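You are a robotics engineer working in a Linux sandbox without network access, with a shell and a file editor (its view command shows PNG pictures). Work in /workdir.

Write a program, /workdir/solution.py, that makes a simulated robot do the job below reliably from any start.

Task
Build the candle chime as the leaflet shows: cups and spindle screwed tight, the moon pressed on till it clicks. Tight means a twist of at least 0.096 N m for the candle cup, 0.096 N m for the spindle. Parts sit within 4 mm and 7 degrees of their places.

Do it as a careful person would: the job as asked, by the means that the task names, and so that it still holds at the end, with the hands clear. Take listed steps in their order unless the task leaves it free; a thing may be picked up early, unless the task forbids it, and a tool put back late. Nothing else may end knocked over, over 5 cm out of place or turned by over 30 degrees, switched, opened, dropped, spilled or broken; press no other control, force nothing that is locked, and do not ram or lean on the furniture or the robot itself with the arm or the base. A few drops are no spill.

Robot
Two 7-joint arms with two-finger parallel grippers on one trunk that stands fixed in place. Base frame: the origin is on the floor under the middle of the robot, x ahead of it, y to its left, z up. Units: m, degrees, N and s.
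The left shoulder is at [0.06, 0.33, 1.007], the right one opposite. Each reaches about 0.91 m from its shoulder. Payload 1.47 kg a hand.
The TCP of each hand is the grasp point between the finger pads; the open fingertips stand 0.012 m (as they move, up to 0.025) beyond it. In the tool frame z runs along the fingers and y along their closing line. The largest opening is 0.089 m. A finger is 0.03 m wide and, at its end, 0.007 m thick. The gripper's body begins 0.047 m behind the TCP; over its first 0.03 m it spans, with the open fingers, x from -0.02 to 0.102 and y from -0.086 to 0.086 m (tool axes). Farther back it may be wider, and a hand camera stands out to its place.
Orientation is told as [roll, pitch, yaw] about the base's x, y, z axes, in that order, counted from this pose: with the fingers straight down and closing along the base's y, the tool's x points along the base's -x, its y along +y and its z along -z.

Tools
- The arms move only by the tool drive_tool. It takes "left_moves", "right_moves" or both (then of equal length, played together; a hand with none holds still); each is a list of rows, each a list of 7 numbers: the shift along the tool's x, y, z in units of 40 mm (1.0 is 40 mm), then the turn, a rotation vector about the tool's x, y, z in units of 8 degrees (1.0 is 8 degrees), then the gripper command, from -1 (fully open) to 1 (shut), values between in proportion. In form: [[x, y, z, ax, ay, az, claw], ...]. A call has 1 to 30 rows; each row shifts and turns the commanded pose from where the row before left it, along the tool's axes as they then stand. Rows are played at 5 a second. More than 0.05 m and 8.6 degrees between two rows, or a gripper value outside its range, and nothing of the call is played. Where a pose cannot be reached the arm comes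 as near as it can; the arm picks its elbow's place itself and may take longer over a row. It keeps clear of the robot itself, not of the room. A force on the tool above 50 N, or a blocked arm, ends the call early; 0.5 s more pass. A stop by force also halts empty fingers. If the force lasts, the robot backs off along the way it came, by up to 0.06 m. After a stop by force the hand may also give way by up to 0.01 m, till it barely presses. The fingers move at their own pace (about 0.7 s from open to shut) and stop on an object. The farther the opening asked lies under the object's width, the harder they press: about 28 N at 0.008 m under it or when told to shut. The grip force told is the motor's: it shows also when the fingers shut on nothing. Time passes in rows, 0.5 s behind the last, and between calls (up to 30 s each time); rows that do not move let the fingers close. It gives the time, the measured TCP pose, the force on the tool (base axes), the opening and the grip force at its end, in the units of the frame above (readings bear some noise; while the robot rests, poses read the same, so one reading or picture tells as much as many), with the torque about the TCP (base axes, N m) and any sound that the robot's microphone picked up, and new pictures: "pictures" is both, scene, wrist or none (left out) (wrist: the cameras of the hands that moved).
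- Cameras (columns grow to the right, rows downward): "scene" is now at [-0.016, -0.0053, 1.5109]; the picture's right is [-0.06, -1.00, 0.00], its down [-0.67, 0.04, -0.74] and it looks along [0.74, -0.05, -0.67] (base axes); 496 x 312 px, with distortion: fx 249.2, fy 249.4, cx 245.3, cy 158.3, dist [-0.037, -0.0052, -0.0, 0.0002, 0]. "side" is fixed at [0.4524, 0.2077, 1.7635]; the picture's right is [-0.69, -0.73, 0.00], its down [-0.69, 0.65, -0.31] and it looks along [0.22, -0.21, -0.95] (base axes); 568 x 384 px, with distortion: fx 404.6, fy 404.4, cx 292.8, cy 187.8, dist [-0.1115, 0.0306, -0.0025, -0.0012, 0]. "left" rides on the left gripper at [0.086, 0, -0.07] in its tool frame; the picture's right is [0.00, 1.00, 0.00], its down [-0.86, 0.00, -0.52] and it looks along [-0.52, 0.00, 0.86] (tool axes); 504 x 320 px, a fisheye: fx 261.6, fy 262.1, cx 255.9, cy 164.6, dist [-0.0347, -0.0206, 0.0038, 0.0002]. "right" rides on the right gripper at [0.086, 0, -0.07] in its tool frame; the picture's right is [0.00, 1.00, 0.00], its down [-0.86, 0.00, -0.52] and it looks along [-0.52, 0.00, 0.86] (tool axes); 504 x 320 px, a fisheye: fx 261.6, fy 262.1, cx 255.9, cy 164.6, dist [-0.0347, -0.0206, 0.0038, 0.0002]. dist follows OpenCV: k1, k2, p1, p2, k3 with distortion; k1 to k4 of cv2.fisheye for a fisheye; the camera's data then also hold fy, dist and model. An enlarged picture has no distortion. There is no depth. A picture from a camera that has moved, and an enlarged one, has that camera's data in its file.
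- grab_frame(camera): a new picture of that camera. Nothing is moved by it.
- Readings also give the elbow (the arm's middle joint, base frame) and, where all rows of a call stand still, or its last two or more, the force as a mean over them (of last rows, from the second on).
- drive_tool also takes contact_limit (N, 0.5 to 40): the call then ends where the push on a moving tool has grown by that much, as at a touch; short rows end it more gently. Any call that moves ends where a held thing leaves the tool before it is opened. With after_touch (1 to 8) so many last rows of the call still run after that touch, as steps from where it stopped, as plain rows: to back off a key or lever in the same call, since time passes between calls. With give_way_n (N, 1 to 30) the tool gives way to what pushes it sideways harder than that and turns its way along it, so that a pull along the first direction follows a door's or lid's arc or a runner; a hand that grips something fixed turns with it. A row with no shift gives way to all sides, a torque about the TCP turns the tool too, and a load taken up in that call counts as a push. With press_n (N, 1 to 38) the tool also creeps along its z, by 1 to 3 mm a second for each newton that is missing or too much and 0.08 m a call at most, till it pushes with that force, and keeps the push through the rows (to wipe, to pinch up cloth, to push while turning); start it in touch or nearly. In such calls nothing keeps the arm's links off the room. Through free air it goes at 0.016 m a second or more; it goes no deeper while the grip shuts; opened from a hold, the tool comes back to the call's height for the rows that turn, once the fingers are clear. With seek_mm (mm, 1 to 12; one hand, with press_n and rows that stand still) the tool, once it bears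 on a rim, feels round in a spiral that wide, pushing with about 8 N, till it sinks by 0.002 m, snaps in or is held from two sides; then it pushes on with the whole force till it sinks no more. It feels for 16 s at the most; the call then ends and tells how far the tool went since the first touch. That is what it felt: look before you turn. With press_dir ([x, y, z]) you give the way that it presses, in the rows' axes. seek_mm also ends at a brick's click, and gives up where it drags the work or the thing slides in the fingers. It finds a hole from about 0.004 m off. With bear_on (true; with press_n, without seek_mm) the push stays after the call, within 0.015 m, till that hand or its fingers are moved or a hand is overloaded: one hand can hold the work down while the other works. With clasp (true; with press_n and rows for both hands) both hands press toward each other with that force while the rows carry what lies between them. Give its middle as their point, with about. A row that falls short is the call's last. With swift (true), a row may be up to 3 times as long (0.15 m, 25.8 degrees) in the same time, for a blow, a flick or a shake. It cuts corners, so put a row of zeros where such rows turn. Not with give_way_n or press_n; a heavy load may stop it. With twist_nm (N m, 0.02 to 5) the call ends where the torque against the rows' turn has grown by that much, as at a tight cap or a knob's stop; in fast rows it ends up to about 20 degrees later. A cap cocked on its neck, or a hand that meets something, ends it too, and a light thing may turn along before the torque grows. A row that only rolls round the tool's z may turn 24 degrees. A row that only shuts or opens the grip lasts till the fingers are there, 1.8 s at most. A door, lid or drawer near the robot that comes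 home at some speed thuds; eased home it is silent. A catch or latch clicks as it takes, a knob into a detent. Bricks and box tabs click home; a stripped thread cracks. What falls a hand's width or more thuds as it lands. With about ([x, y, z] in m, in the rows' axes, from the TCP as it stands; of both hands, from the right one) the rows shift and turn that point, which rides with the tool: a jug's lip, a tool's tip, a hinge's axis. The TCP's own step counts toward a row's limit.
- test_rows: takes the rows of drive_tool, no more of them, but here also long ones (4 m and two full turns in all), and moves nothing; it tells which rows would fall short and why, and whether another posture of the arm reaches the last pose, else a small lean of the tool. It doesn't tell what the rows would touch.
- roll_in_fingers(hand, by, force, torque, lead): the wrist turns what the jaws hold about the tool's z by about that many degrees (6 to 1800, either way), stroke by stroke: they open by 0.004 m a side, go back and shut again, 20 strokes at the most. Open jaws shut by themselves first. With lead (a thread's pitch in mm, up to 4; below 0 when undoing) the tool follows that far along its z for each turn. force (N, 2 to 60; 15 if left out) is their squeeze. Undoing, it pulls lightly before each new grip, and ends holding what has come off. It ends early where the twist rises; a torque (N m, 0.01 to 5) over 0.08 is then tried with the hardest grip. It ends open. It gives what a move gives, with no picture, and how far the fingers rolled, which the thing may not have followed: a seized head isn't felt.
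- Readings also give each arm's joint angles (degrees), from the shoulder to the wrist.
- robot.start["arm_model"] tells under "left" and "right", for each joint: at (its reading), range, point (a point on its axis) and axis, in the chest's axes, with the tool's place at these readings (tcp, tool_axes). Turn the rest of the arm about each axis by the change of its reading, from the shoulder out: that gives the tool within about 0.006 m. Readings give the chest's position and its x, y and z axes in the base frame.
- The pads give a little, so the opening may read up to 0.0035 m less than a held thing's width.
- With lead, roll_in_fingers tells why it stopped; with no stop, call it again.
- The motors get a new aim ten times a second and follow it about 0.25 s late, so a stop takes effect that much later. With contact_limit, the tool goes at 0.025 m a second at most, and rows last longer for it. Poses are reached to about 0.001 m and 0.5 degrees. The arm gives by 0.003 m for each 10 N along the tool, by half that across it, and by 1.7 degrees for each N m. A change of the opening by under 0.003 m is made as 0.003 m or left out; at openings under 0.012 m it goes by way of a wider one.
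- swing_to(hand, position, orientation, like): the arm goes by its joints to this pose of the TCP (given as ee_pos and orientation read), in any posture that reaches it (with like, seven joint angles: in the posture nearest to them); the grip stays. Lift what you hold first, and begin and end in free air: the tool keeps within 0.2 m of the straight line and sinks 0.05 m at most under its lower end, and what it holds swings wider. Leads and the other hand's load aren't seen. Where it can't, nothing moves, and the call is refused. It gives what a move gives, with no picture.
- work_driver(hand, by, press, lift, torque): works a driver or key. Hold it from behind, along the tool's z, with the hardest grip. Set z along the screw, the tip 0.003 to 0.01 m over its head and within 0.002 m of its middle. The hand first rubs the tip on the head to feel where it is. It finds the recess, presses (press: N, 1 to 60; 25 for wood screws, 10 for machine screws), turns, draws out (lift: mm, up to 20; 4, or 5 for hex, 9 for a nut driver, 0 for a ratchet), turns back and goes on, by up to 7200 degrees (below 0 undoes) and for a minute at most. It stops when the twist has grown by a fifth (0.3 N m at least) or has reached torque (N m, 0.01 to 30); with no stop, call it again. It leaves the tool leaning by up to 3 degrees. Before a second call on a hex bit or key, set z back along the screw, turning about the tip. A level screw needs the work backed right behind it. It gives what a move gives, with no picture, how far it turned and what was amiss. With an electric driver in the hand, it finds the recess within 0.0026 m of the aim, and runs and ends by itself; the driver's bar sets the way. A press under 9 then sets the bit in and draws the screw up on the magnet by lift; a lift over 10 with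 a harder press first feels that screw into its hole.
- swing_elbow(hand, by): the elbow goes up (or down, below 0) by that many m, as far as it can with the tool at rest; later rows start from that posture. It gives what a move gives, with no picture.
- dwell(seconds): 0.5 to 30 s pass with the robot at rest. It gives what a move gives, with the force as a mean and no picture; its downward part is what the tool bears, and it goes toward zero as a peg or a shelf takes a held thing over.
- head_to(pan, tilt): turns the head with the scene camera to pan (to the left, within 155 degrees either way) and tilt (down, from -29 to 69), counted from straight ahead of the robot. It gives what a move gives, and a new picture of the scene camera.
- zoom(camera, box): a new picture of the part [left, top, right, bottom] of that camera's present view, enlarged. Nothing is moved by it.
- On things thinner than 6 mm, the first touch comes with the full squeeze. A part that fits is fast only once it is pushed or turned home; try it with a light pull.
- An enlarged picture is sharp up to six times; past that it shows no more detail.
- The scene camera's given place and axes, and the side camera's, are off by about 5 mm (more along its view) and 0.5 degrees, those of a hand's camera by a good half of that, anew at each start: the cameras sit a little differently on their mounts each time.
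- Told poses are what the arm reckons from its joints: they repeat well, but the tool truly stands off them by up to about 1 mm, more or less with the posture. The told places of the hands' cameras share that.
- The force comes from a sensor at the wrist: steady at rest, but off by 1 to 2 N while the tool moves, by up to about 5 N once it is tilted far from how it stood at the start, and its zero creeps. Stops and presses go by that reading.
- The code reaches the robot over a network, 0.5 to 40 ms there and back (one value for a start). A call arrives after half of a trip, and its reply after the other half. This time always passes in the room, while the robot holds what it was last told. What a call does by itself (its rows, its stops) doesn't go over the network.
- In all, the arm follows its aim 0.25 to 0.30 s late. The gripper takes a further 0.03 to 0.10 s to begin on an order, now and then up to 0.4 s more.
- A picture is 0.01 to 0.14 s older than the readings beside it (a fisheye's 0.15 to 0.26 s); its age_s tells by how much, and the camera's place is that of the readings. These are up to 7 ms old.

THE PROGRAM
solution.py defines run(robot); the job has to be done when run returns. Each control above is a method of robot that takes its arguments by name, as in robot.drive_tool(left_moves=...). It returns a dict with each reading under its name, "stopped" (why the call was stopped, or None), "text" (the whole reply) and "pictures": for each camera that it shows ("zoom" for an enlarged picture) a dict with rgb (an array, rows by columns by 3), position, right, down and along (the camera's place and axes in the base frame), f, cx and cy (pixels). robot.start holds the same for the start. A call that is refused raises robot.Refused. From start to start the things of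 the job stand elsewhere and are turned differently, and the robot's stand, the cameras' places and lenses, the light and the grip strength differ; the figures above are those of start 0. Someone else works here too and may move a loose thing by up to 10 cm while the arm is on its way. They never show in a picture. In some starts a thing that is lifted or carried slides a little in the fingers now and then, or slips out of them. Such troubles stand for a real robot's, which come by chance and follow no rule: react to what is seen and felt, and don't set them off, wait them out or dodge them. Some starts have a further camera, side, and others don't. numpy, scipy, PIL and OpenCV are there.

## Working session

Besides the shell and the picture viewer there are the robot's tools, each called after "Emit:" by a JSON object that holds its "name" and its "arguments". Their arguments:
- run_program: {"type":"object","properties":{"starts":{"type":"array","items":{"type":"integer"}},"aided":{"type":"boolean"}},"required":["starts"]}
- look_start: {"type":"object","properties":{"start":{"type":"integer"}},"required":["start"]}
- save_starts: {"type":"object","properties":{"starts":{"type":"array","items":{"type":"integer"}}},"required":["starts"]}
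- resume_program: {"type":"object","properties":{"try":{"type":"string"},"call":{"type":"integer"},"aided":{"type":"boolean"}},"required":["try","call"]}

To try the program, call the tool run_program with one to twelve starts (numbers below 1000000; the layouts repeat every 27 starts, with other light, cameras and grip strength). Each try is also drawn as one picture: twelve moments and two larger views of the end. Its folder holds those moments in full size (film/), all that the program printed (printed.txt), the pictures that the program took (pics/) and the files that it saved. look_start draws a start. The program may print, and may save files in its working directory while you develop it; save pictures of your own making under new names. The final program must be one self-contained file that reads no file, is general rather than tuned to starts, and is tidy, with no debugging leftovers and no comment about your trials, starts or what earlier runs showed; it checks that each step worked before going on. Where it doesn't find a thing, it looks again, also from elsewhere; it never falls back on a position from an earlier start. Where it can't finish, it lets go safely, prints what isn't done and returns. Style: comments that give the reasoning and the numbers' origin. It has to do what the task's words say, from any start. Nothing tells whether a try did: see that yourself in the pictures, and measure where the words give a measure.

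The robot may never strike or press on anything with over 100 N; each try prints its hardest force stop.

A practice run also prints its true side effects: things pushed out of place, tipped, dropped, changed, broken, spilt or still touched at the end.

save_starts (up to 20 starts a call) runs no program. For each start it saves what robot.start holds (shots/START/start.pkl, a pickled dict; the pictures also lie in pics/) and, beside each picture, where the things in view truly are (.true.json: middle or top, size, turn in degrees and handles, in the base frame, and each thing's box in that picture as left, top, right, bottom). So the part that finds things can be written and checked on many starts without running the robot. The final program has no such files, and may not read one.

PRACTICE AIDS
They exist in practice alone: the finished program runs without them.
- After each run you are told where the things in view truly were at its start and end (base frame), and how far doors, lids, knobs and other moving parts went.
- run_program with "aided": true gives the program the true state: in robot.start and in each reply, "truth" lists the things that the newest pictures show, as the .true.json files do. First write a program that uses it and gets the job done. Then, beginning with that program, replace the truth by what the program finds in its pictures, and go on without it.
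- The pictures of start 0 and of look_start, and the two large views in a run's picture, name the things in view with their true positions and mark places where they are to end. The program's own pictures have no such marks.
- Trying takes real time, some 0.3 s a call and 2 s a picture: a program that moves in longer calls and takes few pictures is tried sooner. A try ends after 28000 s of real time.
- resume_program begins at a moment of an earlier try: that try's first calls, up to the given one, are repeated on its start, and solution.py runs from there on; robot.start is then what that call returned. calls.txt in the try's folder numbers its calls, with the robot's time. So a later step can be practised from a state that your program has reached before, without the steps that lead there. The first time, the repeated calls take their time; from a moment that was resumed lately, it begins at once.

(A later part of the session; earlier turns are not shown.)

```bash
cd /workdir; sed -n 1,340p src/g_job.py
```

```text
# ----------------------------------------------------------------------- job

TRIES = 5               # of each step
ALLOWED_SHIFT, ALLOWED_TURN = 4 * MM, 7     # the task's bounds on a part's place
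GIVE = 0.15 * MM        # how far the arm gives sideways for each newton
TIGHT = 0.16            # N m: the 0.096 that is asked, and three times the torque reading's noise
CONFIRMED = 0.8         # of that, when read again as a mean: still twice its noise over the 0.096
SNUG = 0.09             # N m: well over the noise, and what the fingers can still give on a thin shaft
PITCH = 1 * MM
PRESSES = (12, 18, 24, 32)      # N: a push fit takes from 6 to 30


class Seat(Thing):
    """A part as it sits on its parent; the place is given in the parent's frame (mm)."""

    def __init__(self, kind, parent, x=0, y=0, z=0, turned_by=0):
        self.parent, self.place, self.tried = parent, move(x * MM, y * MM, z * MM) @ turn(z=turned_by), False
        super().__init__(kind, [*parent.links, Link(self.place)])

    @property
    def home(self):
        return self.parent.pose @ self.place

    @property
    def height(self):
        """How far it is short of home."""
        return (inverse(self.home) @ self.pose)[2, 3]

    @property
    def spun(self):
        return bearing((inverse(self.home) @ self.pose)[:3, 0])

    def set(self, height, spun=0):
        self.links[-1].nominal, self.links[-1].correction = self.place @ move(z=height) @ turn(z=spun), np.zeros(6)


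class Job(World):

    # ---- looking

    def picture(self, arm, thing, margin=0.01):
        return self.shoot(arm, around(thing.middle, thing.mesh.radius + margin))

    def pictures(self, arms, points):
        """A close picture from each arm, and from the last a wide one: close ones hardly show the base's turn."""
        views = [self.shoot(arm, points) for arm in arms]
        wide = np.concatenate([points, around(self.base.middle, (PLATE[0], PLATE[0], 0))])
        return [*views, self.shoot(arms[-1], wide, views[-1].links[0])]

    def pictures_of(self, arms, thing, margin=0.01):
        return self.pictures(arms, around(thing.middle, thing.mesh.radius + margin))

    def face(self, arm, thing, down=35):
        """Brings the arm's camera close to the thing, looking from so many degrees off straight down."""
        def wish(T, eye):
            sight = eye - thing.middle
            return ((angle(sight, UP) - down) / 15) ** 2 + 15 * abs(length(sight) - 2.2 * thing.mesh.radius)

        space = self.space([thing.middle], arm)
        self.travel(arm, self.viewpoint(arm, thing.middle, space, wish, near=thing.mesh.radius + 3 * MM))

    def besides(self, *things):
        return [other for other in self.things if other not in things]

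    def stack(self, top):
        """A built part, all that it stands on, and what stands on it."""
        return [self.base, *(seat for seat in self.built if seat.links[-1] in top.links or seat.parent is top)]

    def recognise(self, thing, views):
        """From afar, a part can be mistaken for itself lying another way: tries all ways again on close pictures."""
        def weight(each):
            return evidence([each], views, others) * plausible(each)

        others, spots = self.besides(thing), self.spots(0.003)
        spots = spots[length((spots - thing.middle)[:, :2]) < 0.025]
        pinpoint(thing, views, others)
        rivals = [rival for way in rests(thing.kind) for rival in matches(thing.kind, [way], views, spots, others)]
        rival = max(rivals, key=weight, default=thing)
        note(self.robot, 'recognise', thing.kind.name, round(weight(thing)), thing.pose[:3, 2], round(weight(rival)), rival.pose[:3, 2])
        # A true fit weighs 50 to 200.
        if weight(rival) > 1.2 * max(weight(thing), 20):
            thing.links = rival.links
        self.refind(thing, views)

    def refind(self, thing, views):
        """Corrects a loose thing's pose by close pictures."""
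        share = pinpoint(thing, views, self.besides(thing))
        note(self.robot, 'refind', thing.kind.name, round(share, 2), thing.middle / MM, 'tilt', round(angle(thing.pose[:3, 2], UP), 1), 'yaw', round(bearing(thing.pose[:3, 0])), views=views, things=[thing])
        if share < SEEN:
            self.loose.remove(thing)
            self.refuted.append(thing)
            raise Trouble(f"the {thing.kind.name} is no longer where it was seen")

    def find_load(self, arm, views):
        """Finds how the part truly sits between the fingers, and gives the leeways of that."""
        load = arm.load
        load.links[0] = next(view for view in views if arm.camera.mount in view.links).links[0]
        free_to_spin = bool(load.kind.period) and not arm.plan.grip.flat and not arm.plan.grip.at

        def slips(mm, degrees):
            """The pads hold it in their middle and along their plane; it can slide and turn in that plane."""
            return {load.links[1]: leeway((mm, 0.3, mm), (1, degrees, 1)),
                    load.links[2]: leeway(0, (0, 0, 4 * free_to_spin))}

        # It most likely sits as it was taken, or as last seen. A wider search counts only if it fits clearly better,
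        # since the end of a part is easily matched to the rim of the seat behind it.
        best, most, last_seen = None, -1, load.links[1].correction
        for start, mm, degrees in ((np.zeros(6), 0, 0), (last_seen, 0, 0), (last_seen, 3, 8), (last_seen, 15, 30)):
            load.links[1].correction, leeways = start, slips(max(mm, 3), max(degrees, 8))
            width = 1.5 * scan(load, views, leeways, self.things) if mm else 5
            share = adjust([load], views, leeways, width, self.things)[0][0]
            if free_to_spin and (best is None or share < 0.5):
                scan_spin(load, views, min(45, load.kind.period / 2), self.things)
                share = adjust([load], views, leeways, 5, self.things)[0][0]
            if share > most + 0.04:
                best, most = (leeways, [(link.nominal, link.correction) for link in leeways]), share
            if mm and most > 0.5:
                break
        leeways, states = best
        for link, state in zip(leeways, states):
            link.nominal, link.correction = state
        return leeways

    def measure(self, top, views, holder=None):
        """Corrects the poses of a built part and its stack, and of the holder's load, by close pictures.

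        The first view's hand counts as standing where it is told, so that the result is good for that hand's moves.
        Gives, for each part of the stack, the share of its outline that is seen.
        """
        stack, held = self.stack(top) if top else [], [holder.load] if holder else []
        leeways = {seat.links[-1]: leeway((side, side, 0.5), (tilt, tilt, spun))
                   for seat in stack[1:] for side, tilt, spun in [seat.kind.play]}
        leeways[self.base.links[0]] = leeway((2, 2, 0.5), (0.1, 0.1, 1))
        leeways.update({view.links[0]: 1.5 * POSE_ERROR for view in views if view.links[0] is not views[0].links[0]})
        leeways.update(self.find_load(holder, views) if holder else {})

        def fitted():
            shares, counts = np.transpose(adjust(stack + held, views, leeways, 8, self.besides(*stack)))
            return shares, counts, np.average(shares[:len(stack)], weights=counts[:len(stack)] + 1e-9) if stack else 1

        shares, counts, share = fitted()
        # The lightest touch sets the carrier, a striker or the wheel spinning.
        spun = [seat for seat, seen, count in zip(stack, shares, counts)
                if seat.kind.spins_freely and seen < 0.55 and count > 100]
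        for seat in spun:
            seat.links[-1].correction = np.zeros(6)     # a fit at the wrong spin has left it askew
            scan_spin(seat, views, seat.kind.period / 2, self.besides(seat))
        if spun:
            shares, counts, share = fitted()
        note(None, searched := share < 0.5, quiet=1)
        if share < 0.5:
            # The base may have been pushed, and the column may lean by its 2.3 degrees of play.
            ranges = {self.base.links[0]: leeway((3, 3, 0)),
                      **{seat.links[-1]: leeway(0, (2.5, 2.5, 0)) for seat in stack if seat.kind is COLUMN}}
            scan(stack[counts[:len(stack)].argmax()], views, ranges, self.besides(*stack))
            shares, counts, share = fitted()
        self.base.links[0].accept()
        note(self.robot, 'measure', 'SEARCHED' * int(searched), 'SPUN' * len(spun), {t.kind.name[:4]: (round(float(s), 2), int(n)) for t, s, n in zip(stack + held, shares, counts) if n}, 'base', self.base.pose[:3, 3] / MM, round(bearing(self.base.pose[:3, 0]), 1), *[('lean', (t.pose[:2, 2] / DEG).round(1)) for t in stack if t.kind is COLUMN], *[('held', (l.links[1].correction / leeway(1, 1)).round(1), round(float(bearing((l.links[1].nominal @ l.links[2].pose @ holder.plan.hold)[:3, 0])), 1)) for l in held], 'obs', [(v.links[0].correction[:3] / MM).round(1) for v in views[1:2]], views=views, things=stack + held)
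        if share < SEEN:
            raise Trouble(f"the {top.kind.name} is no longer where it was seen")
        if held and shares[-1] < SEEN:
            raise Trouble(f"the {held[0].kind.name} is not seen between the fingers")
        return dict(zip(stack, shares))

    def occupant(self, seat, views):
        """The part that the pictures show in the seat, home or part of the way; None if an empty seat fits better."""
        self.measure(seat.parent, views)
        views = views[:-1]      # the wide one adds nothing here
        stack = [thing for thing in self.stack(seat.parent) if thing is not seat]
        best, most = None, evidence(stack, views, self.besides(seat, *stack))
        note(None, empty := most, quiet=1)
        for height in (seat.height, *np.arange(0, seat.kind.depth + 4, 6) * MM):
            thing = Thing(seat.kind, [Link(seat.pose @ move(z=height - seat.height))])
            share = pinpoint(thing, views, self.besides(seat))
            weight = evidence([*stack, thing], views, self.besides(seat, *stack))
            if weight > most:
                best, most = thing, weight
                note(None, kept := share, quiet=1)
                if share > 0.6:
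                    break
        off = inverse(seat.home) @ (best or seat).pose
        note(self.robot, 'check', seat.kind.name, best and round(kept, 2), 'evidence', round(most - empty), off[:3, 3] / MM, rotvec(off) / DEG, views=views, things=[best or seat])
        return best

    @staticmethod
    def sits(thing, seat, short):
        """Whether the thing is in the seat or at most so many mm short of it, to 3/4 of the task's bounds."""
        if thing is None:
            return False
        off = inverse(seat.home) @ thing.pose
        x, y, z = (apply(off, thing.mesh.middle[None] * UP)[0] - thing.mesh.middle * UP) / MM
        return np.hypot(x, y) < 3 and -3 < z < short + 2 and angle(off[:3, 2], UP) < 5

    def inspect(self, seat):
        """The seat's occupant, seen from two new places."""
        for arm in self.arms:
            self.face(arm, seat, RANDOM.uniform(45, 75))
        return self.occupant(seat, self.pictures_of(self.arms, seat, 0.03))

    def check(self, arm, seat, short):
        """The seat's occupant, seen from where the hands are; if it doesn't seem to sit there, from new places."""
        thing = self.occupant(seat, self.pictures_of((arm, self.other(arm)), seat, 0.015))
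        return thing if self.sits(thing, seat, short) else self.inspect(seat)

    # ---- gripping

    def plan(self, thing, path_of, grips=None, arms=None, rival=None):
        ends = path_of(np.full((1, 3), 0.5))[0][0, [0, -1]]
        space = self.space(apply(ends, thing.mesh.middle[None])[:, 0], without=[thing])
        plan = best_plan(arms or self.arms, thing, grips or thing.kind.grips, path_of, space, rival)
        note(self.robot, 'plan', thing.kind.name, plan=plan)
        return plan

    def plans_for(self, thing, seat):
        """One plan that takes the thing to the seat; else two, with a meeting in the air between them; else none."""
        direct = self.plan(thing, carrying(thing, seat))
        if direct and direct.cost < 4.5:
            return [direct]
        for grip, arm in itertools.product(thing.kind.grips, self.nearest_first(thing)):
            giver = self.plan(thing, lifting(thing), [grip], [arm])
            taker = giver and self.plan(thing, lowering(seat), arms=[self.other(arm)], rival=rival_of(giver))
            if taker and (direct is None or max(giver.cost, taker.cost) + 2 < direct.cost):
                middle = self.tray.pose[:3, 3]
                place = meeting([giver, taker], thing.kind, middle, self.space([middle + 0.2 * UP], without=[thing]))
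                if place is not None:
                    giver.path, taker.path = np.r_[giver.path, place[None]], np.r_[place[None], taker.path]
                    return [giver, taker]
        return [direct] if direct else []

    def nearest_first(self, thing):
        return sorted(self.arms, key=lambda arm: length(thing.middle - arm.shoulder))

    def make_way(self, arm, tools, opening):
        """Sends the other hand home if it is near where this one is to go."""
        other = self.other(arm)
        space = Space(None, filling(other.bodies(other.aim, other.width)), tools[:1, :3, 3])
        if space.clearance(arm, tools, opening).min() < 0.04:
            self.go_home(other)

    def stand_off(self, plan, thing):
        """Goes to where the open fingers point at the thing."""
        if not self.other(plan.arm).load:
            self.make_way(plan.arm, plan.tools, plan.opening)
        plan.arm.set_fingers(plan.opening)
        self.travel(plan.arm, thing.pose @ plan.hold @ move(z=-STAND_OFF))

    def pick(self, thing, seat):
        """Picks the thing up for the seat, and gives the plans; none if there is no grip for that."""
        views = []
        if not thing.sunk:
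            arm = self.nearest_first(thing)[0]
            self.face(arm, thing)
            views.append(self.picture(arm, thing, 0.025))
            self.recognise(thing, views)
        for _ in range(3):
            plans = self.plans_for(thing, seat)
            if not plans:
                return plans
            plan, arm = plans[0], plans[0].arm
            self.stand_off(plan, thing)
            views.insert(0, self.picture(arm, thing))
            self.refind(thing, views)
            if length(thing.skin - apply(plan.path[0], thing.mesh.skin)).max() < 3 * MM:
                break
        # Should the grip fail, it is not known where the thing is.
        self.loose.remove(thing)
        arm.reach(plan, thing)
        arm.squeeze()
        arm.carry(thing.kind)
        arm.slide(pose(plan.path[2, :3, 3] - plan.path[0, :3, 3]) @ arm.aim, 6 * MM)
        return plans

    def hand_over(self, giver, taker):
        """Passes the part from one hand to the other."""
        load = giver.arm.load
        self.make_way(giver.arm, giver.tools, giver.opening)
        self.travel(giver.arm, giver.path[-1] @ giver.hold)
        load.links[0] = Link(giver.arm.told)
        for _ in range(2):
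            self.stand_off(taker, load)
            self.measure(None, [self.picture(plan.arm, load) for plan in (taker, giver)], giver.arm)
        taker.arm.reach(taker, load)
        taker.arm.squeeze()
        giver.arm.withdraw()
        taker.arm.carry(load.kind)

    def nudge(self, thing):
        """Pushes a loose part along the ground, away from what keeps the hands off it."""
        space = self.space([thing.middle], without=[thing])
        pushes = [(*plan_nudge(arm, thing, space), arm) for arm in self.arms]
        cost, start, end, arm = min(pushes, key=lambda push: push[0])
        note(self.robot, 'nudge', arm.name, round(cost, 1), start[:3, 3] / MM, end[:3, 3] / MM, start[:3, 2])
        if thing.sunk or cost >= FORBIDDEN:
            raise Trouble(f"no hand can get at the {thing.kind.name}")
        over = start @ move(z=-STAND_OFF)
        self.make_way(arm, np.array([start, end, over]), 0)
        arm.set_fingers(0)
        self.travel(arm, over, rest=0)
        self.loose.remove(thing)
        self.surveyed = False
        # The ground is felt for, since a thin part gives the fingertips only a millimetre or two to push on.
        arm.slide(start, 5 * MM, contact_limit=5)
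        arm.slide(move(z=-HOVER) @ start, MM, contact_limit=2)
        if arm.told[2, 3] < start[2, 3] - HOVER / 4:
            arm.slide(move(z=1.5 * MM) @ arm.told, rest=1)
            arm.slide(move(z=arm.aim[2, 3] - end[2, 3]) @ end, 4 * MM, contact_limit=6)
        arm.slide(arm.aim @ move(z=-STAND_OFF), 10 * MM)

    def fetch(self, seat):
        """Gets a part for the seat into a hand that can bring it there, and gives that hand's plan."""
        for _ in range(3):
            self.survey()
            # Out of a row the nearest comes first: the far seats are served first, and they need the most lean.
            things = sorted((thing for thing in self.loose if thing.kind is seat.kind),
                            key=lambda thing: thing.middle[0] if thing.sunk else length(thing.middle - seat.middle))
            if not things:
                raise Trouble(f"no {seat.kind.name} is to be seen")
            for thing in things:
                plans = self.pick(thing, seat)
                if len(plans) == 2:
                    self.hand_over(*plans)
                if plans:
                    return plans[-1]
            self.nudge(things[0])
        raise Trouble(f"no hand can get at a {seat.kind.name}")

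    def set_down(self, arm):
        """Lays the load on a free place of the mat."""
        kind, hold, opening = arm.load.kind, inverse(arm.in_hand), arm.plan.opening
        ways = np.array([T for T, _ in rests(kind)][bool(kind.holder):])
        self.go_home(self.other(arm))
        space = self.space([self.tray.pose[:3, 3]], arm)

        def part(rows):
            x, y, fall, yaw, way = rows.T
            return self.tray.pose @ move(x, y, fall) @ turn(z=yaw) @ ways[np.minimum(way, len(ways) - 1).astype(int)]

        def cost(rows, _):
```

```bash
cd /workdir; sed -n 341,700p src/g_job.py; cat dev.py exp.py exp_drop.py
```

```text
            T = part(rows)
            room = space.room(apply(T, kind.mesh.skin[::len(kind.mesh.skin) // 30])).min(1)
            return (rows[:, 2] / (4 * MM) + np.floor(rows[:, 4]) + shortfall(room, 5 * MM, 35 * MM, 3)
                    + ease(arm, T @ hold, opening, space, 5 * MM))

        x, y = TRAY_HALF - 0.04
        goal = part(search(cost, (-x, -y, 0, -180, 0), (x, y, 0.08, 180, len(ways)), first=3000)[0][None])[0] @ hold
        self.travel(arm, move(z=2 * HOVER) @ goal, rest=0)
        arm.slide(move(z=-4 * MM) @ goal, 2 * MM, contact_limit=3)
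        arm.withdraw()

    def free_hands(self):
        for arm in sorted(self.arms, key=lambda arm: bool(arm.load)):
            if arm.load:
                self.set_down(arm)
            elif arm.plan:
                arm.withdraw()

    # ---- joining

    def watch(self, plan, target, earlier):
        """Puts the other hand's camera where it sees the target from the side, and gives that line of sight.

        It looks across the working camera's line, across the plane in which the part can slip, and not as earlier.
        """
        arm, other = plan.arm, self.other(plan.arm)
        tools = plan.tools[[-5, -3, -1]]    # over the seat, in it, and drawn back
        working = unit((tools[0] @ arm.camera.pose)[:3, 3] - target)

        def wish(T, eye):
            sight = unit(eye - target)
            return (2 * dot(sight, working) ** 2 + 2 * (1 - abs(dot(sight, tools[0, :3, 1]))) ** 2
                    + ((angle(sight, UP) - 62) / 18) ** 2 + 12 * length(eye - target)
                    + sum(np.maximum(3 - angle(sight, each) / 12, 0) for each in earlier))

        space = self.space([target], other, extra=[filling(arm.bodies(T, plan.opening)[:2]) for T in tools])
        self.travel(other, self.viewpoint(other, target, space, wish, near=0.022), rest=SETTLE * bool(earlier))
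        return (other.aim @ other.camera.pose)[:3, 3] - target

    def insert(self, plan, seat):
        """Brings the held part over its seat, lines it up by both cameras, lowers it and lets go."""
        arm, kind = plan.arm, seat.kind
        end = inverse(seat.home) @ plan.path[-1]
        spun, last, mouth = bearing(end[:3, 0]), end[2, 3], kind.depth * MM
        joint = (seat.home @ move(z=mouth))[:3, 3]

        def tool(height):
            return seat.home @ turn(z=spun) @ move(z=height) @ inverse(arm.in_hand)

        def height():
            return (inverse(seat.home) @ arm.told @ arm.in_hand)[2, 3]

        def measure():
            points = np.concatenate([around(joint, 0.03), apply(arm.told @ arm.in_hand, kind.mesh.skin[::10])])
            self.measure(seat.parent, self.pictures((arm, self.other(arm)), points), arm)
            # The hand makes up for a slip by standing otherwise than planned, and there may be no room for that.
            tools = np.array([tool(mouth), tool(last), tool(last) @ move(z=-STAND_OFF)])
            gap = self.space([joint]).clearance(arm, tools, plan.opening, laden=False).min()
            if gap < -2 * MM or arm.strain(tools).max() > 1.2:
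                raise Trouble(f"the {kind.name} has slipped too far in the fingers")

        def lower():
            """Slowly where it meets its seat and where it gets home, since a stop comes 0.3 s late."""
            free, aside, stalls = arm.feel(joint)[0], np.zeros(3), 0
            bottom = last - 1.5 * MM * (last < (kind.short + 0.5) * MM)
            for goal, step in ((max(mouth - 5 * MM, bottom), MM), (last + 4 * MM, 3 * MM), (bottom, MM)):
                while height() > goal + MM and not arm.slide(pose(aside) @ tool(goal), step, contact_limit=3):
                    if height() < last + 1.5 * MM:
                        return True
                    # A chamfer pushes it toward the middle; the arm follows by as much as it has given.
                    force = arm.feel(joint)[0] - free
                    note(self.robot, 'stall', round(height() / MM, 1), force)
                    aside, stalls = aside + force * GIVE * (1, 1, 0), stalls + 1
                    if stalls > 4:
                        return False
            return True

        seat.tried, sights = True, []
        seat.set(kind.short * MM, spun * (kind.period == 360))
        for _ in range(3):
            sights.append(self.watch(plan, joint + 5 * MM * UP, sights))
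            self.travel(arm, tool(mouth + HOVER))
            measure()
            arm.slide(tool(mouth + 3 * MM), 4 * MM, rest=SETTLE)
            measure()
            if lower():
                note(self.robot, 'seated', round(height() / MM, 1), round(last / MM, 1))
                return arm.withdraw()
            arm.slide(move(z=mouth + HOVER - height()) @ arm.aim, 3 * MM, rest=SETTLE)
        raise Trouble(f"the {kind.name} does not go into its seat")

    def fit(self, seat):
        """Fetches a part and puts it into the seat. After a slip it may have fallen in, wholly or in part."""
        kind = seat.kind
        thing = self.inspect(seat) if seat.tried else None
        if not self.sits(thing, seat, kind.short):
            if thing:
                thing.sunk = kind.depth
                self.loose.append(thing)
            plan = self.fetch(seat)
            self.insert(plan, seat)
            thing = self.check(plan.arm, seat, kind.short)
            if not self.sits(thing, seat, kind.short):
                raise Trouble(f"the {kind.name} is not seen in its seat")
        if kind.spins_freely:
            seat.set(seat.height, wrap(bearing((inverse(seat.home) @ thing.pose)[:3, 0]), kind.period))
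        self.built.append(seat)

    def grasp(self, seat, degrees, grips=None):
        """Puts a hand's fingers round a built part to turn it that way; gives the hand and how far it can turn."""
        plan = self.plan(seat, twisting(seat, degrees), grips)
        if plan is None:
            raise Trouble(f"no hand can turn the {seat.kind.name}")
        self.stand_off(plan, seat)
        self.measure(seat, self.pictures_of([plan.arm], seat))
        plan.arm.reach(plan, seat)
        return plan.arm, bearing((inverse(plan.path[0]) @ plan.path[-1])[:3, 0])

    def screw(self, seat):
        """Screws the part down by its widest grip; a long thread first by whichever grip allows the longest strokes."""
        kind = seat.kind
        if seat.height > 4 * PITCH:
            self.strokes(seat, kind.grips, SNUG)[0].withdraw()
        arm, tight = self.strokes(seat, kind.grips[:1], TIGHT)
        if tight and seat.parent is not self.base:
            # The twist has taken the column to the end of its play of about 7 degrees: back to the middle.
            arm.squeeze([seat.pose @ turn(z=4) @ inverse(seat.pose) @ arm.aim], rest=1)
        arm.withdraw()
        thing = self.check(arm, seat, 0)
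        if not (tight and self.sits(thing, seat, 0)):
            seat.set((inverse(seat.home) @ (thing or seat).pose)[2, 3])
            raise Trouble(f"the {kind.name} is not screwed home")

    def strokes(self, seat, grips, enough):
        """Turns the part clockwise in strokes till the twist is enough; gives the hand and whether it got so."""
        arm, sweep = self.grasp(seat, -1000, grips)
        sweep, hold, axis = abs(sweep), arm.plan.hold, seat.pose[:3, 3]

        def turned():
            return -bearing((inverse(seat.pose) @ arm.aim @ inverse(hold))[:3, 0])

        def arc(end):
            """From where the tool is to that angle. It follows the thread, and presses on it by up to 1 N."""
            angles = np.linspace(turned(), end, int(abs(end - turned()) / ROW[1]) + 2)[1:]
            return seat.pose @ turn(z=-angles) @ move(z=-(PITCH / 360 + 0.3 * MM / sweep) * angles) @ hold

        def twist(readings):
            return np.mean([arm.feel(axis)[1][2] for _ in range(readings)])

        def meets(free):
            """One stroke. Where a twist stops it, it goes on in small steps, each felt at rest, till that is enough."""
            arm.aim, twists = arm.told, []
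            arm.squeeze(arc(sweep), twist_nm=SNUG)
            for _ in range(int(sweep)):
                if turned() > sweep - 2:
                    break
                twists.append(arm.feel(axis, arc(turned() + 2.5))[1][2] - free)
                note(self.robot, 'twist', round(turned()), round(twists[-1], 3))
                if twists[-1] > enough:
                    return True
                if len(twists) >= 3 and max(twists[-3:]) < SNUG / 2:
                    arm.play(arc(sweep), twist_nm=SNUG)
                    twists = []
            return False

        free, left = twist(2), 360 * (seat.height / PITCH + 1.5)
        while left > 0:
            met = meets(free)
            if met:
                # The sensor's zero wanders with the posture, so the twist is read again, against the open hand.
                held = twist(3)
                arm.set_fingers(arm.plan.opening)
                held -= twist(3)
                note(self.robot, 'confirm', round(held, 3))
                if held > CONFIRMED * enough:
                    seat.set(0)
                    return arm, True
            note(self.robot, 'stroke', round(turned()), 'z', round((inverse(seat.home) @ arm.told @ inverse(hold))[2, 3] / MM, 1))
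            left -= max(turned(), 30)
            seat.links[-1].nominal = seat.links[-1].nominal @ move(z=-np.clip(seat.height, 0, PITCH * turned() / 360))
            arm.set_fingers(arm.plan.opening, arc(0))
            free = twist(2) if met else free
        return arm, False

    def align(self, seat, heading, share=0.5):
        """Turns a part that is free to spin till it points as on the leaflet, to that share of the task's bounds."""
        reach = max([MM, *(length(each.place[:2, 3]) for each in self.built if each.parent is seat)])
        allowed = share * min(ALLOWED_TURN, ALLOWED_SHIFT / reach / DEG)

        def missing(*arms):
            self.face(arms[-1], seat)
            if self.measure(seat, self.pictures_of(arms, seat))[seat] < CLEARLY_SEEN:
                raise Trouble(f"the {seat.kind.name} is not seen clearly")
            note(self.robot, 'align', len(arms), round(wrap(heading - bearing((inverse(self.base.pose) @ seat.pose)[:3, 0]), seat.kind.period), 1))
            return wrap(heading - bearing((inverse(self.base.pose) @ seat.pose)[:3, 0]), seat.kind.period)

        arm = self.nearest_first(seat)[0]
        for _ in range(6):
            degrees = missing(arm)
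            if abs(degrees) > allowed:
                # A flat part hardly shows its turn to a camera that faces it, so a second one has to agree.
                degrees = missing(arm, self.other(arm))
            if abs(degrees) <= allowed:
                return
            arm, sweep = self.grasp(seat, degrees)
            angles = np.linspace(0, sweep, int(abs(sweep) / 5) + 2)[1:]
            arm.squeeze(seat.pose @ turn(z=angles) @ arm.plan.hold, rest=2)
            seat.set(seat.height, bearing((inverse(seat.home) @ arm.told @ inverse(arm.plan.hold))[:3, 0]))
            arm.withdraw()
        raise Trouble(f"the {seat.kind.name} does not turn into place")

    def press(self, seat):
        """Presses the moon down till it clicks, with the side of the shut fingers, which is flat and held level."""
        space = self.space([seat.middle], without=[seat])
        top = np.ptp(seat.mesh.skin[:, 2])

        def tool(headings, height):
            """The fingers' side lies 15 mm under the TCP; it bears 8 mm beyond it, in the middle of the pads."""
            place = (seat.home @ move(z=top + height))[:3, 3] + 15 * MM * UP
            return pose(place) @ tool_axes(headings, 90) @ move(z=-8 * MM)

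        # Across the crescent, lest its edge get between the fingers.
        headings = np.arange(-120, 120, 3.0)
        along = 4 * np.cos((headings - bearing(seat.pose[:3, 0])) * DEG) ** 8
        costs = np.array([ease(arm, tool(headings, 0), 0, space, 10 * MM) + along for arm in self.arms])
        if costs.min() >= FORBIDDEN:
            raise Trouble(f"no hand can press the {seat.kind.name}")
        arm, heading = self.arms[costs.min(1).argmin()], headings[costs.min(0).argmin()]
        # The shut fingers would hide it, so it is measured beforehand.
        self.face(arm, seat, 60)
        self.measure(seat, self.pictures_of([arm], seat, 0.03))
        over = tool(heading, seat.height + HOVER)
        self.make_way(arm, np.array([over, over @ move(z=-STAND_OFF)]), 0)
        arm.set_fingers(0)
        self.travel(arm, over, rest=0)
        arm.heard, clicked = "", False
        if not arm.slide(tool(heading, -3 * MM), 2 * MM, contact_limit=3):
            for force in PRESSES:
                arm.play(rest=12, press_n=force, press_dir=[-1, 0, 0])
                note(self.robot, 'press', force, arm.told[:3, 3] / MM, arm.read('force'), arm.heard)
                clicked = "snap" in arm.heard or "click" in arm.heard
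                if clicked:
                    break
        # Straight up and well clear, since a drag on the moon would leave the column leaning.
        arm.aim = arm.told
        arm.slide(move(z=2 * HOVER) @ arm.aim, 3 * MM, rest=1)
        if not clicked:
            raise Trouble(f"the {seat.kind.name} does not click")
        seat.set(0, seat.spun)

    def straighten(self, top, column):
        """Stands the column upright by the topmost part: once pushed to the end of its play, it stays leaning."""
        whole = Thing(None, self.base.links, Mesh(box(10, 10, 0, 280)))
        for _ in range(3):
            for arm in self.arms:
                self.face(arm, whole, 60)
            self.measure(top, [self.picture(arm, whole) for arm in self.arms])
            off = (self.base.pose - top.pose)[:3, 3] * (1, 1, 0)
            note(self.robot, 'straighten', off / MM)
            if length(off) < 0.75 * ALLOWED_SHIFT:
                return
            arm, _ = self.grasp(top, 1)
            arm.squeeze(line(arm.aim, pose((self.base.pose - top.pose)[:3, 3] * (1, 1, 0)) @ arm.aim, MM), rest=2)
            arm.withdraw()
            column.set(0, column.spun)
        raise Trouble("the column stays leaning")

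    # ---- the whole

    def prepare(self):
        """Brings both arms into their working posture and calibrates the cameras."""
        for arm in self.arms:
            arm.slide(move(z=max(0, arm.home[2, 3] - arm.aim[2, 3])) @ arm.aim)
            arm.swing_home()
        self.calibrate()

    def steps(self):
        """The leaflet's steps in its order. Heights are those of each seat over its parent's underside."""
        cups = [Seat(CUP, self.base, x, y, 8) for x, y in STUDS]
        column = Seat(COLUMN, self.base, z=8)
        bar, spindle = Seat(BAR, column, z=119.6, turned_by=90), Seat(SPINDLE, column, z=124.1)
        # The carrier first points an arm at the robot: turned as on the leaflet, its far eye is out of reach.
        carrier, moon = Seat(CARRIER, spindle, z=72, turned_by=-145), Seat(MOON, spindle, z=112.7, turned_by=90)
        vane = Seat(VANE, spindle, z=88)
        strikers = [Seat(STRIKER, carrier, 78 * np.cos(eye * DEG), 78 * np.sin(eye * DEG), -53) for eye in EYES]
        headings = [(seat, -90) for seat in (carrier, *strikers)]
        return [*((step, cup) for cup in cups for step in (self.fit, self.screw)),
                (self.fit, column), (self.fit, bar), (self.fit, spindle), (self.screw, spindle),
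                *((self.fit, Seat(CANDLE, cup, z=13)) for cup in cups),
                *((self.fit, Seat(BELL, bar, x, z=6.8)) for x in (-52, 52)),
                (self.fit, carrier), *((self.fit, striker) for striker in strikers),
                *((self.align, seat, heading) for seat, heading in headings),
                (self.fit, vane), (self.align, vane, 0),
                (self.fit, moon), (self.align, moon, 90), (self.press, moon),
                # Last, a look at all that later steps may have moved; only what is near its bound is touched again.
                *((self.align, seat, heading, 0.8) for seat, heading in (*headings, (vane, 0))),
                (self.straighten, moon, column)]

    def do(self, step, *arguments):
        """Does a step, with free hands and a true picture of the table."""
        self.free_hands()
        self.survey()
        step(*arguments)

    def leave(self):
        """Lays down what is held, and takes both hands clear."""
        self.free_hands()
        for arm in self.arms:
            self.go_home(arm)

    def persist(self, action, *arguments):
        """Tries the action till it works, and tells whether it did."""
        for _ in range(TRIES):
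            try:
                action(*arguments)
                return True
            except Exception as trouble:    # also a refused call, or a fit that breaks down: a new look is the remedy
                note(self.robot, 'TROUBLE', trouble)
                print(f"trouble: {trouble}")
                self.surveyed = False
        return False

    def build(self):
        """Goes through the steps, and gives the names of those not done."""
        if not self.persist(self.prepare):
            return ["every step"]
        steps, undone = self.steps(), []
        names = [f"{step.__name__} the {seat.kind.name}" for step, seat, *_ in steps]
        for number, (step, *arguments) in enumerate(steps):
            if not self.persist(self.do, step, *arguments):
                # The leaflet's order forbids going on without a part; one that only points wrongly is no hindrance.
                if step != self.align:
                    return undone + names[number:]
                undone.append(names[number])
        return undone


def run(robot):
    job = Job(robot)
    undone = job.build()
    if not job.persist(job.leave):
        undone.append("take the hands clear")
    print("not done: " + ", ".join(undone) if undone else "the chime is built")


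# ================================================================ DEV HARNESS
import pickle, time as _time, os as _os, sys as _sys
np.set_printoptions(precision=2, suppress=True, linewidth=170)
_G = globals()
def _names():
    d = {}
    for k, v in _G.items():
        if isinstance(v, (Kind, Mesh)): d[id(v)] = k
        if isinstance(v, Kind):
            d[id(v.mesh)] = k + '.mesh'
            if v.holder: d[id(v.holder)] = k + '.holder'
    return d
def save(path, obj):
    names = _names()
    class P(pickle.Pickler):
        def persistent_id(self, o):
            if hasattr(type(o), 'IS_ROBOT'): return 'ROBOT'
            if isinstance(o, type) and _G.get(o.__name__) is o: return o.__name__
            return names.get(id(o))
        def reducer_override(self, o):
            if isinstance(o, View):
                return _G['View'], (dict(rgb=o.rgb, f=o.f, cx=o.centre[0], cy=o.centre[1]), o.links, o.screens, o.palette)
            return NotImplemented
    with open(path, 'wb') as f: P(f).dump(obj)
def load(path, robot=None):
    class U(pickle.Unpickler):
        def persistent_load(self, n):
            if n == 'View': return lambda a, b, c, d=None: View(a, b, c, d)
            return robot if n == 'ROBOT' else eval(n, _G)
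    with open(path, 'rb') as f: return U(f).load()
class Spy:
    """Counts calls, keeps the last reply and the truth."""
    IS_ROBOT = True
    def __init__(s, robot): s.r, s.start, s.Refused, s.n, s.t, s.truth, s.log = robot, robot.start, robot.Refused, 0, 0, [], open('log.txt', 'w', 1)
    def __getattr__(s, name):
        f = getattr(s.r, name)
        def call(**k):
            out = f(**k); s.n += 1; s.t = out.get('t', s.t); s.truth = out.get('truth') or s.truth
            h = 'left' if 'left_moves' in k else 'right' if 'right_moves' in k else None
            if h:
                known = ('left', 'right', 't:', 'chest', 'head', 'stopped', 'truth')
                extra = ' '.join(x for x in out['text'].split('\n') if not x.startswith(known))
                print(s.n, 't', out['t'], h[0], len(k[h + '_moves']), {a: b for a, b in k.items() if 'moves' not in a} or '', 'p', out[h + '_ee_pos'], 'F', out.get(h + '_mean force', out[h + '_force']),
                      'T', out[h + '_torque'], 'w', out[h + '_width'], 'j', np.round(out[h + '_joint angles']).astype(int).tolist(), (out['stopped'] or '')[:150], extra[:200], file=s.log)
            else: print(s.n, name, k, *([out['t'], np.round(out[k['hand'] + '_joint angles']).astype(int).tolist(), out[k['hand'] + '_ee_pos'], out['stopped'] or ''] if 'hand' in k else []), file=s.log)
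            return out
        return call
JOB = None; DEBUG_SEEK = False
def note(robot, *a, views=None, things=None, plan=None, quiet=0):
    if quiet: return
    if a[0] == 'TROUBLE' and not isinstance(a[1], Trouble):
        import traceback; print(traceback.format_exc()[-900:])
    if plan:
        p = plan; T = p.path[[0, -1]] @ p.hold
        a += (p.arm.name, 'w', p.grip.width, 'cost %.1f lean %.0f' % (p.cost, np.arctan2(p.hold[2, 0], -p.hold[2, 2]) / DEG), 'head', wrap(bearing(T[:, :3, 1]) + 90).round(), 'centre', (p.centre / MM).round(1), 'op %.0f' % p.opening)
    print('##', *a, file=robot.log if robot else None)
    if a[0] == 'TROUBLE': print('call', robot.n, end=' ')
    if views and robot:
        others = [t for t in JOB.things if t not in things]
        sheet('v%04d_%s.jpg' % (robot.n, a[0]), [draw(v, things, others) for v in views], len(views))
        save('m%04d.pk' % robot.n, (JOB, views, things))
def draw(view, things, around=(), scale=1):
    im = cv2.resize(view.rgb, None, fx=scale, fy=scale, interpolation=cv2.INTER_CUBIC).copy()
    sc = view.screens_of([*things, *around])
    for t in things:
        p = view.outline(t.mesh, t.pose, sc, 300)
        for u, v in (view.pixels(apply(t.pose, t.mesh.points[p])) + .5) * scale - .5:
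            cv2.circle(im, (int(round(u)), int(round(v))), 0, (255, 0, 0), -1)
    return im
def sheet(path, ims, cols):
    from PIL import Image
    h, w = max(i.shape[0] for i in ims), max(i.shape[1] for i in ims)
    o = Image.new('RGB', (w * cols, h * -(-len(ims) // cols)))
    for k, i in enumerate(ims): o.paste(Image.fromarray(i), (w * (k % cols), h * (k // cols)))
    o.save(path, quality=92)
STOP_AFTER, SKIP, GO_ON = 99, (), False
def dev_run(robot, checkpoint=None):
    import traceback
    global JOB
    robot, wall = Spy(robot), _time.time()
    try:
        if checkpoint:
            job, steps = load(checkpoint, robot); robot.n = int(checkpoint[:-3].rsplit('_', 1)[1]); JOB = job
        else:
            JOB = job = Job(robot); job.persist(job.prepare)
            steps = [(s[0].__name__, *s[1:]) for s in job.steps() if s[1].kind not in SKIP][:STOP_AFTER]
        while steps:
            note(robot, '========', steps[0][0], steps[0][1].kind.name, 't', robot.t, 'wall', round(_time.time() - wall)); save('c%02d_%d.pk' % (len(steps), robot.n), (job, steps))
            if not job.persist(job.do, getattr(job, steps[0][0]), *steps[0][1:]):
                print('FAILED', steps[0][0], steps[0][1].kind.name)
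                if steps[0][0] != 'align' and not GO_ON: break
                if steps[0][0] == 'fit': steps[1:] = [s for s in steps[1:] if steps[0][1].links[-1] not in s[1].links]
            steps.pop(0)
        job.persist(job.leave)
    except Exception: print(traceback.format_exc()[-700:])
    print('built', len(JOB.built), 't', robot.t, 'calls', robot.n, 'wall', round(_time.time() - wall))
def run(robot): dev_run(robot)
GO_ON = True
_insert = Job.insert
def _drop_insert(self, plan, seat):
    """Lets the part fall once, at a random tilt, before the real insertion."""
    rng = np.random.default_rng(int(abs(self.robot.start['left_ee_pos'][0] * 1e4 + self.robot.n)))
    chance = {CUP: .5, CANDLE: .4, STRIKER: .5}.get(seat.kind, 1)
    if seat.tried or rng.random() > chance: return _insert(self, plan, seat)
    arm = plan.arm; seat.tried = True
    self.go_home(self.other(arm))
    space = self.space([arm.aim[:3, 3]], arm); N = 3000
    big = seat.kind in (CARRIER, VANE)
    T = tool_axes(rng.uniform(-100, 100, N), rng.uniform(-20, 70, N)) @ turn(x=rng.uniform(-50, 50, N))
    p = arm.aim[:3, 3] + rng.normal(0, (0.04, 0.07, 0), (N, 3)); p[:, 2] = self.table + rng.uniform(0.05, 0.2, N)
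    T = pose(p) @ T
    part = T @ arm.in_hand; mid = apply(part, seat.kind.mesh.middle[None])[:, 0]
    tilt = angle(part[:, :3, 2], UP); local = apply(inverse(self.tray.pose), mid)
    ok = (arm.strain(T) < 0.7) & (abs(local[:, 0]) < 0.09) & (abs(local[:, 1]) < 0.31) & (length(mid[:, :2] - self.base.pose[:2, 3]) > 0.1) & (tilt < (35 if big else 180)) & (tilt > (0 if big else 25))
    T, mid, tilt = T[ok][:300], mid[ok][:300], tilt[ok][:300]
    ok = (space.clearance(arm, T, 60) > 0.02) & (space.clearance(arm, T @ move(z=-STAND_OFF), 60) > 0.02)
    if not ok.any(): return _insert(self, plan, seat)
    k = np.flatnonzero(ok); k = k[:4][mid[k[:4], 2].argmin()]
    self.travel(arm, T[k], rest=0)
    arm.load = None; arm.set_fingers(min(60, plan.opening + 10), rest=5)
    raise Trouble(f"DROP {seat.kind.name} at {(mid[k] / MM).round()} tilt {tilt[k]:.0f}")
Job.insert = _drop_insert
def run(robot): dev_run(robot)
```

```bash
cd /workdir; ls runs | tail -20; cat runs/0{25,27,30,31}_*/log.txt | grep -v '^##' | grep -o "stopped in row.*\|\] [a-z][a-z ]\{12,\}.*" | sed 's/[0-9.-]\+/N/g' | cut -c1-170 | sort | uniq -c | sort -rn | head -20; grep -h "^## align" runs/0{25,27,30}_*/log.txt | awk '{printf "%s:%s ", $3, $4}' | fold -w 200
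```

```text
024_start4
025_start12
025_start13
025_start3
025_start4
026_start3
027_start27
027_start28
027_start29
027_start32
028_start0
029_start0
030_start33
030_start34
030_start35
030_start36
031_start37
031_start38
031_start54
031_start62
    184 ] stopped in row N (left hand): the force on the tool changed by as much as was asked; the commanded pose now lies on the row's line, as far along as th 
    112 ] stopped in row N (right hand): the torque grew by the amount asked; the commanded pose is now the measured one 
    104 ] stopped in row N (right hand): the force on the tool changed by as much as was asked; the commanded pose now lies on the row's line, as far along as t 
     61 ] stopped in row N (left hand): the arm was blocked (hand on something outside); the commanded pose is now the measured one the left wrist leant on something, up to N N h
     36 ] stopped in row N (left hand): the torque grew by the amount asked; the commanded pose is now the measured one 
     20 ] stopped in row N (left hand): the force on the tool changed by as much as was asked; the commanded pose now lies on the row's line, as far along as t 
     19 ] stopped in row N (right hand): the force on the tool changed by as much as was asked; the commanded pose now lies on the row's line, as far along as  
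     16 ] stopped in row N (left hand): the arm was blocked; the commanded pose is now the measured one the left wrist leant on something, up to N N hardest press of base, trunk 
      8 ] stopped in row N (left hand): the force on the tool passed its limit at N N (the readings are from after the stop); the commanded pose is now the mea stops so far: N, t
      7 ] stopped in row N (right hand): the held thing left the tool; the commanded pose is now the measured one 
      2 ] stopped in row N (left hand): the held thing left the tool; the commanded pose is now the measured one 
      1 ] stopped in row N (left hand): the force on the tool passed its limit at N N (the readings are from after the stop); the commanded pose is now the mea the left wrist lea
      1 ] stopped in row N (left hand): the force on the tool passed its limit at N N (the readings are from after the stop); the commanded pose is now the mea hardest press of b
55.4: -0.1: -0.3: 0.2: 0.1: 0.1: -28.6: -1.8: 55.4: 0.3: -0.3: -0.4: -0.1: -0.2: -0.1: 53.4: 0.7: 2.8: 1.9: 1.3: -1.1: -0.0: 53.3: 0.9: 3.5: 0.2: 2.2: 0.3: -28.6: -0.2: 1:55.8 2:55.7 1:-0.8 1:-1.7 1:-
0.3 1:0.4 1:-1.2 1:85.8 2:86.2 1:2.9 1:-0.1 1:-0.2 1:0.5 1:-0.0 1:-2.4 1:53.7 2:53.9 1:7.2 2:6.9 1:11.0 2:10.7 1:-1.8 2:-1.8 1:21.7 2:22.3 1:17.4 2:17.0 1:15.6 2:15.8 1:3.2 2:3.1 1:0.5 1:-19.1 2:-8.1 
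1:-1.0 1:-3.1 1:0.1 1:-0.7 1:57.7 2:57.8 1:2.2 1:0.4 1:-0.4 1:-15.1 2:3.9 1:53.8 2:-34.9 1:18.3 2:31.8 1:-0.6 1:3.5 1:55.0 2:54.9 1:0.2 1:5.5 2:1.1 1:1.7 1:0.9 1:-0.3 1:-0.3 1:-0.1 1:-0.0 1:1.2 1:1.2 
1:0.6 1:54.8 2:55.2 1:0.0 1:0.2 1:0.7 1:1.2 1:-0.5 1:-1.0 1:-0.8 1:-0.4 1:1.5 1:0.9 1:-0.1 1:54.6 2:54.1 1:0.6 1:1.0 1:3.1 1:2.5 1:-1.0 1:57.8 2:57.9 1:2.9 1:0.5 1:0.9 1:2.2 1:1.4 1:-2.0 1:55.5 2:54.9
 1:-0.6 1:0.4 1:0.7 1:0.4 1:0.4 1:57.7 2:57.4 1:3.0 1:0.0 1:-5.3 1:1.1 1:0.9 1:1.5 1:54.6 2:54.6 1:9.3 2:9.3 1:17.4 2:17.2 1:-0.6 1:-8.3 2:-6.8 1:0.9 1:-3.1 1:-7.1 2:-7.4 1:0.7 1:0.1 1:91.4 2:91.7 1:0
.2 1:1.5 1:0.8 1:-1.9 1:-0.3 1:-0.4 
```

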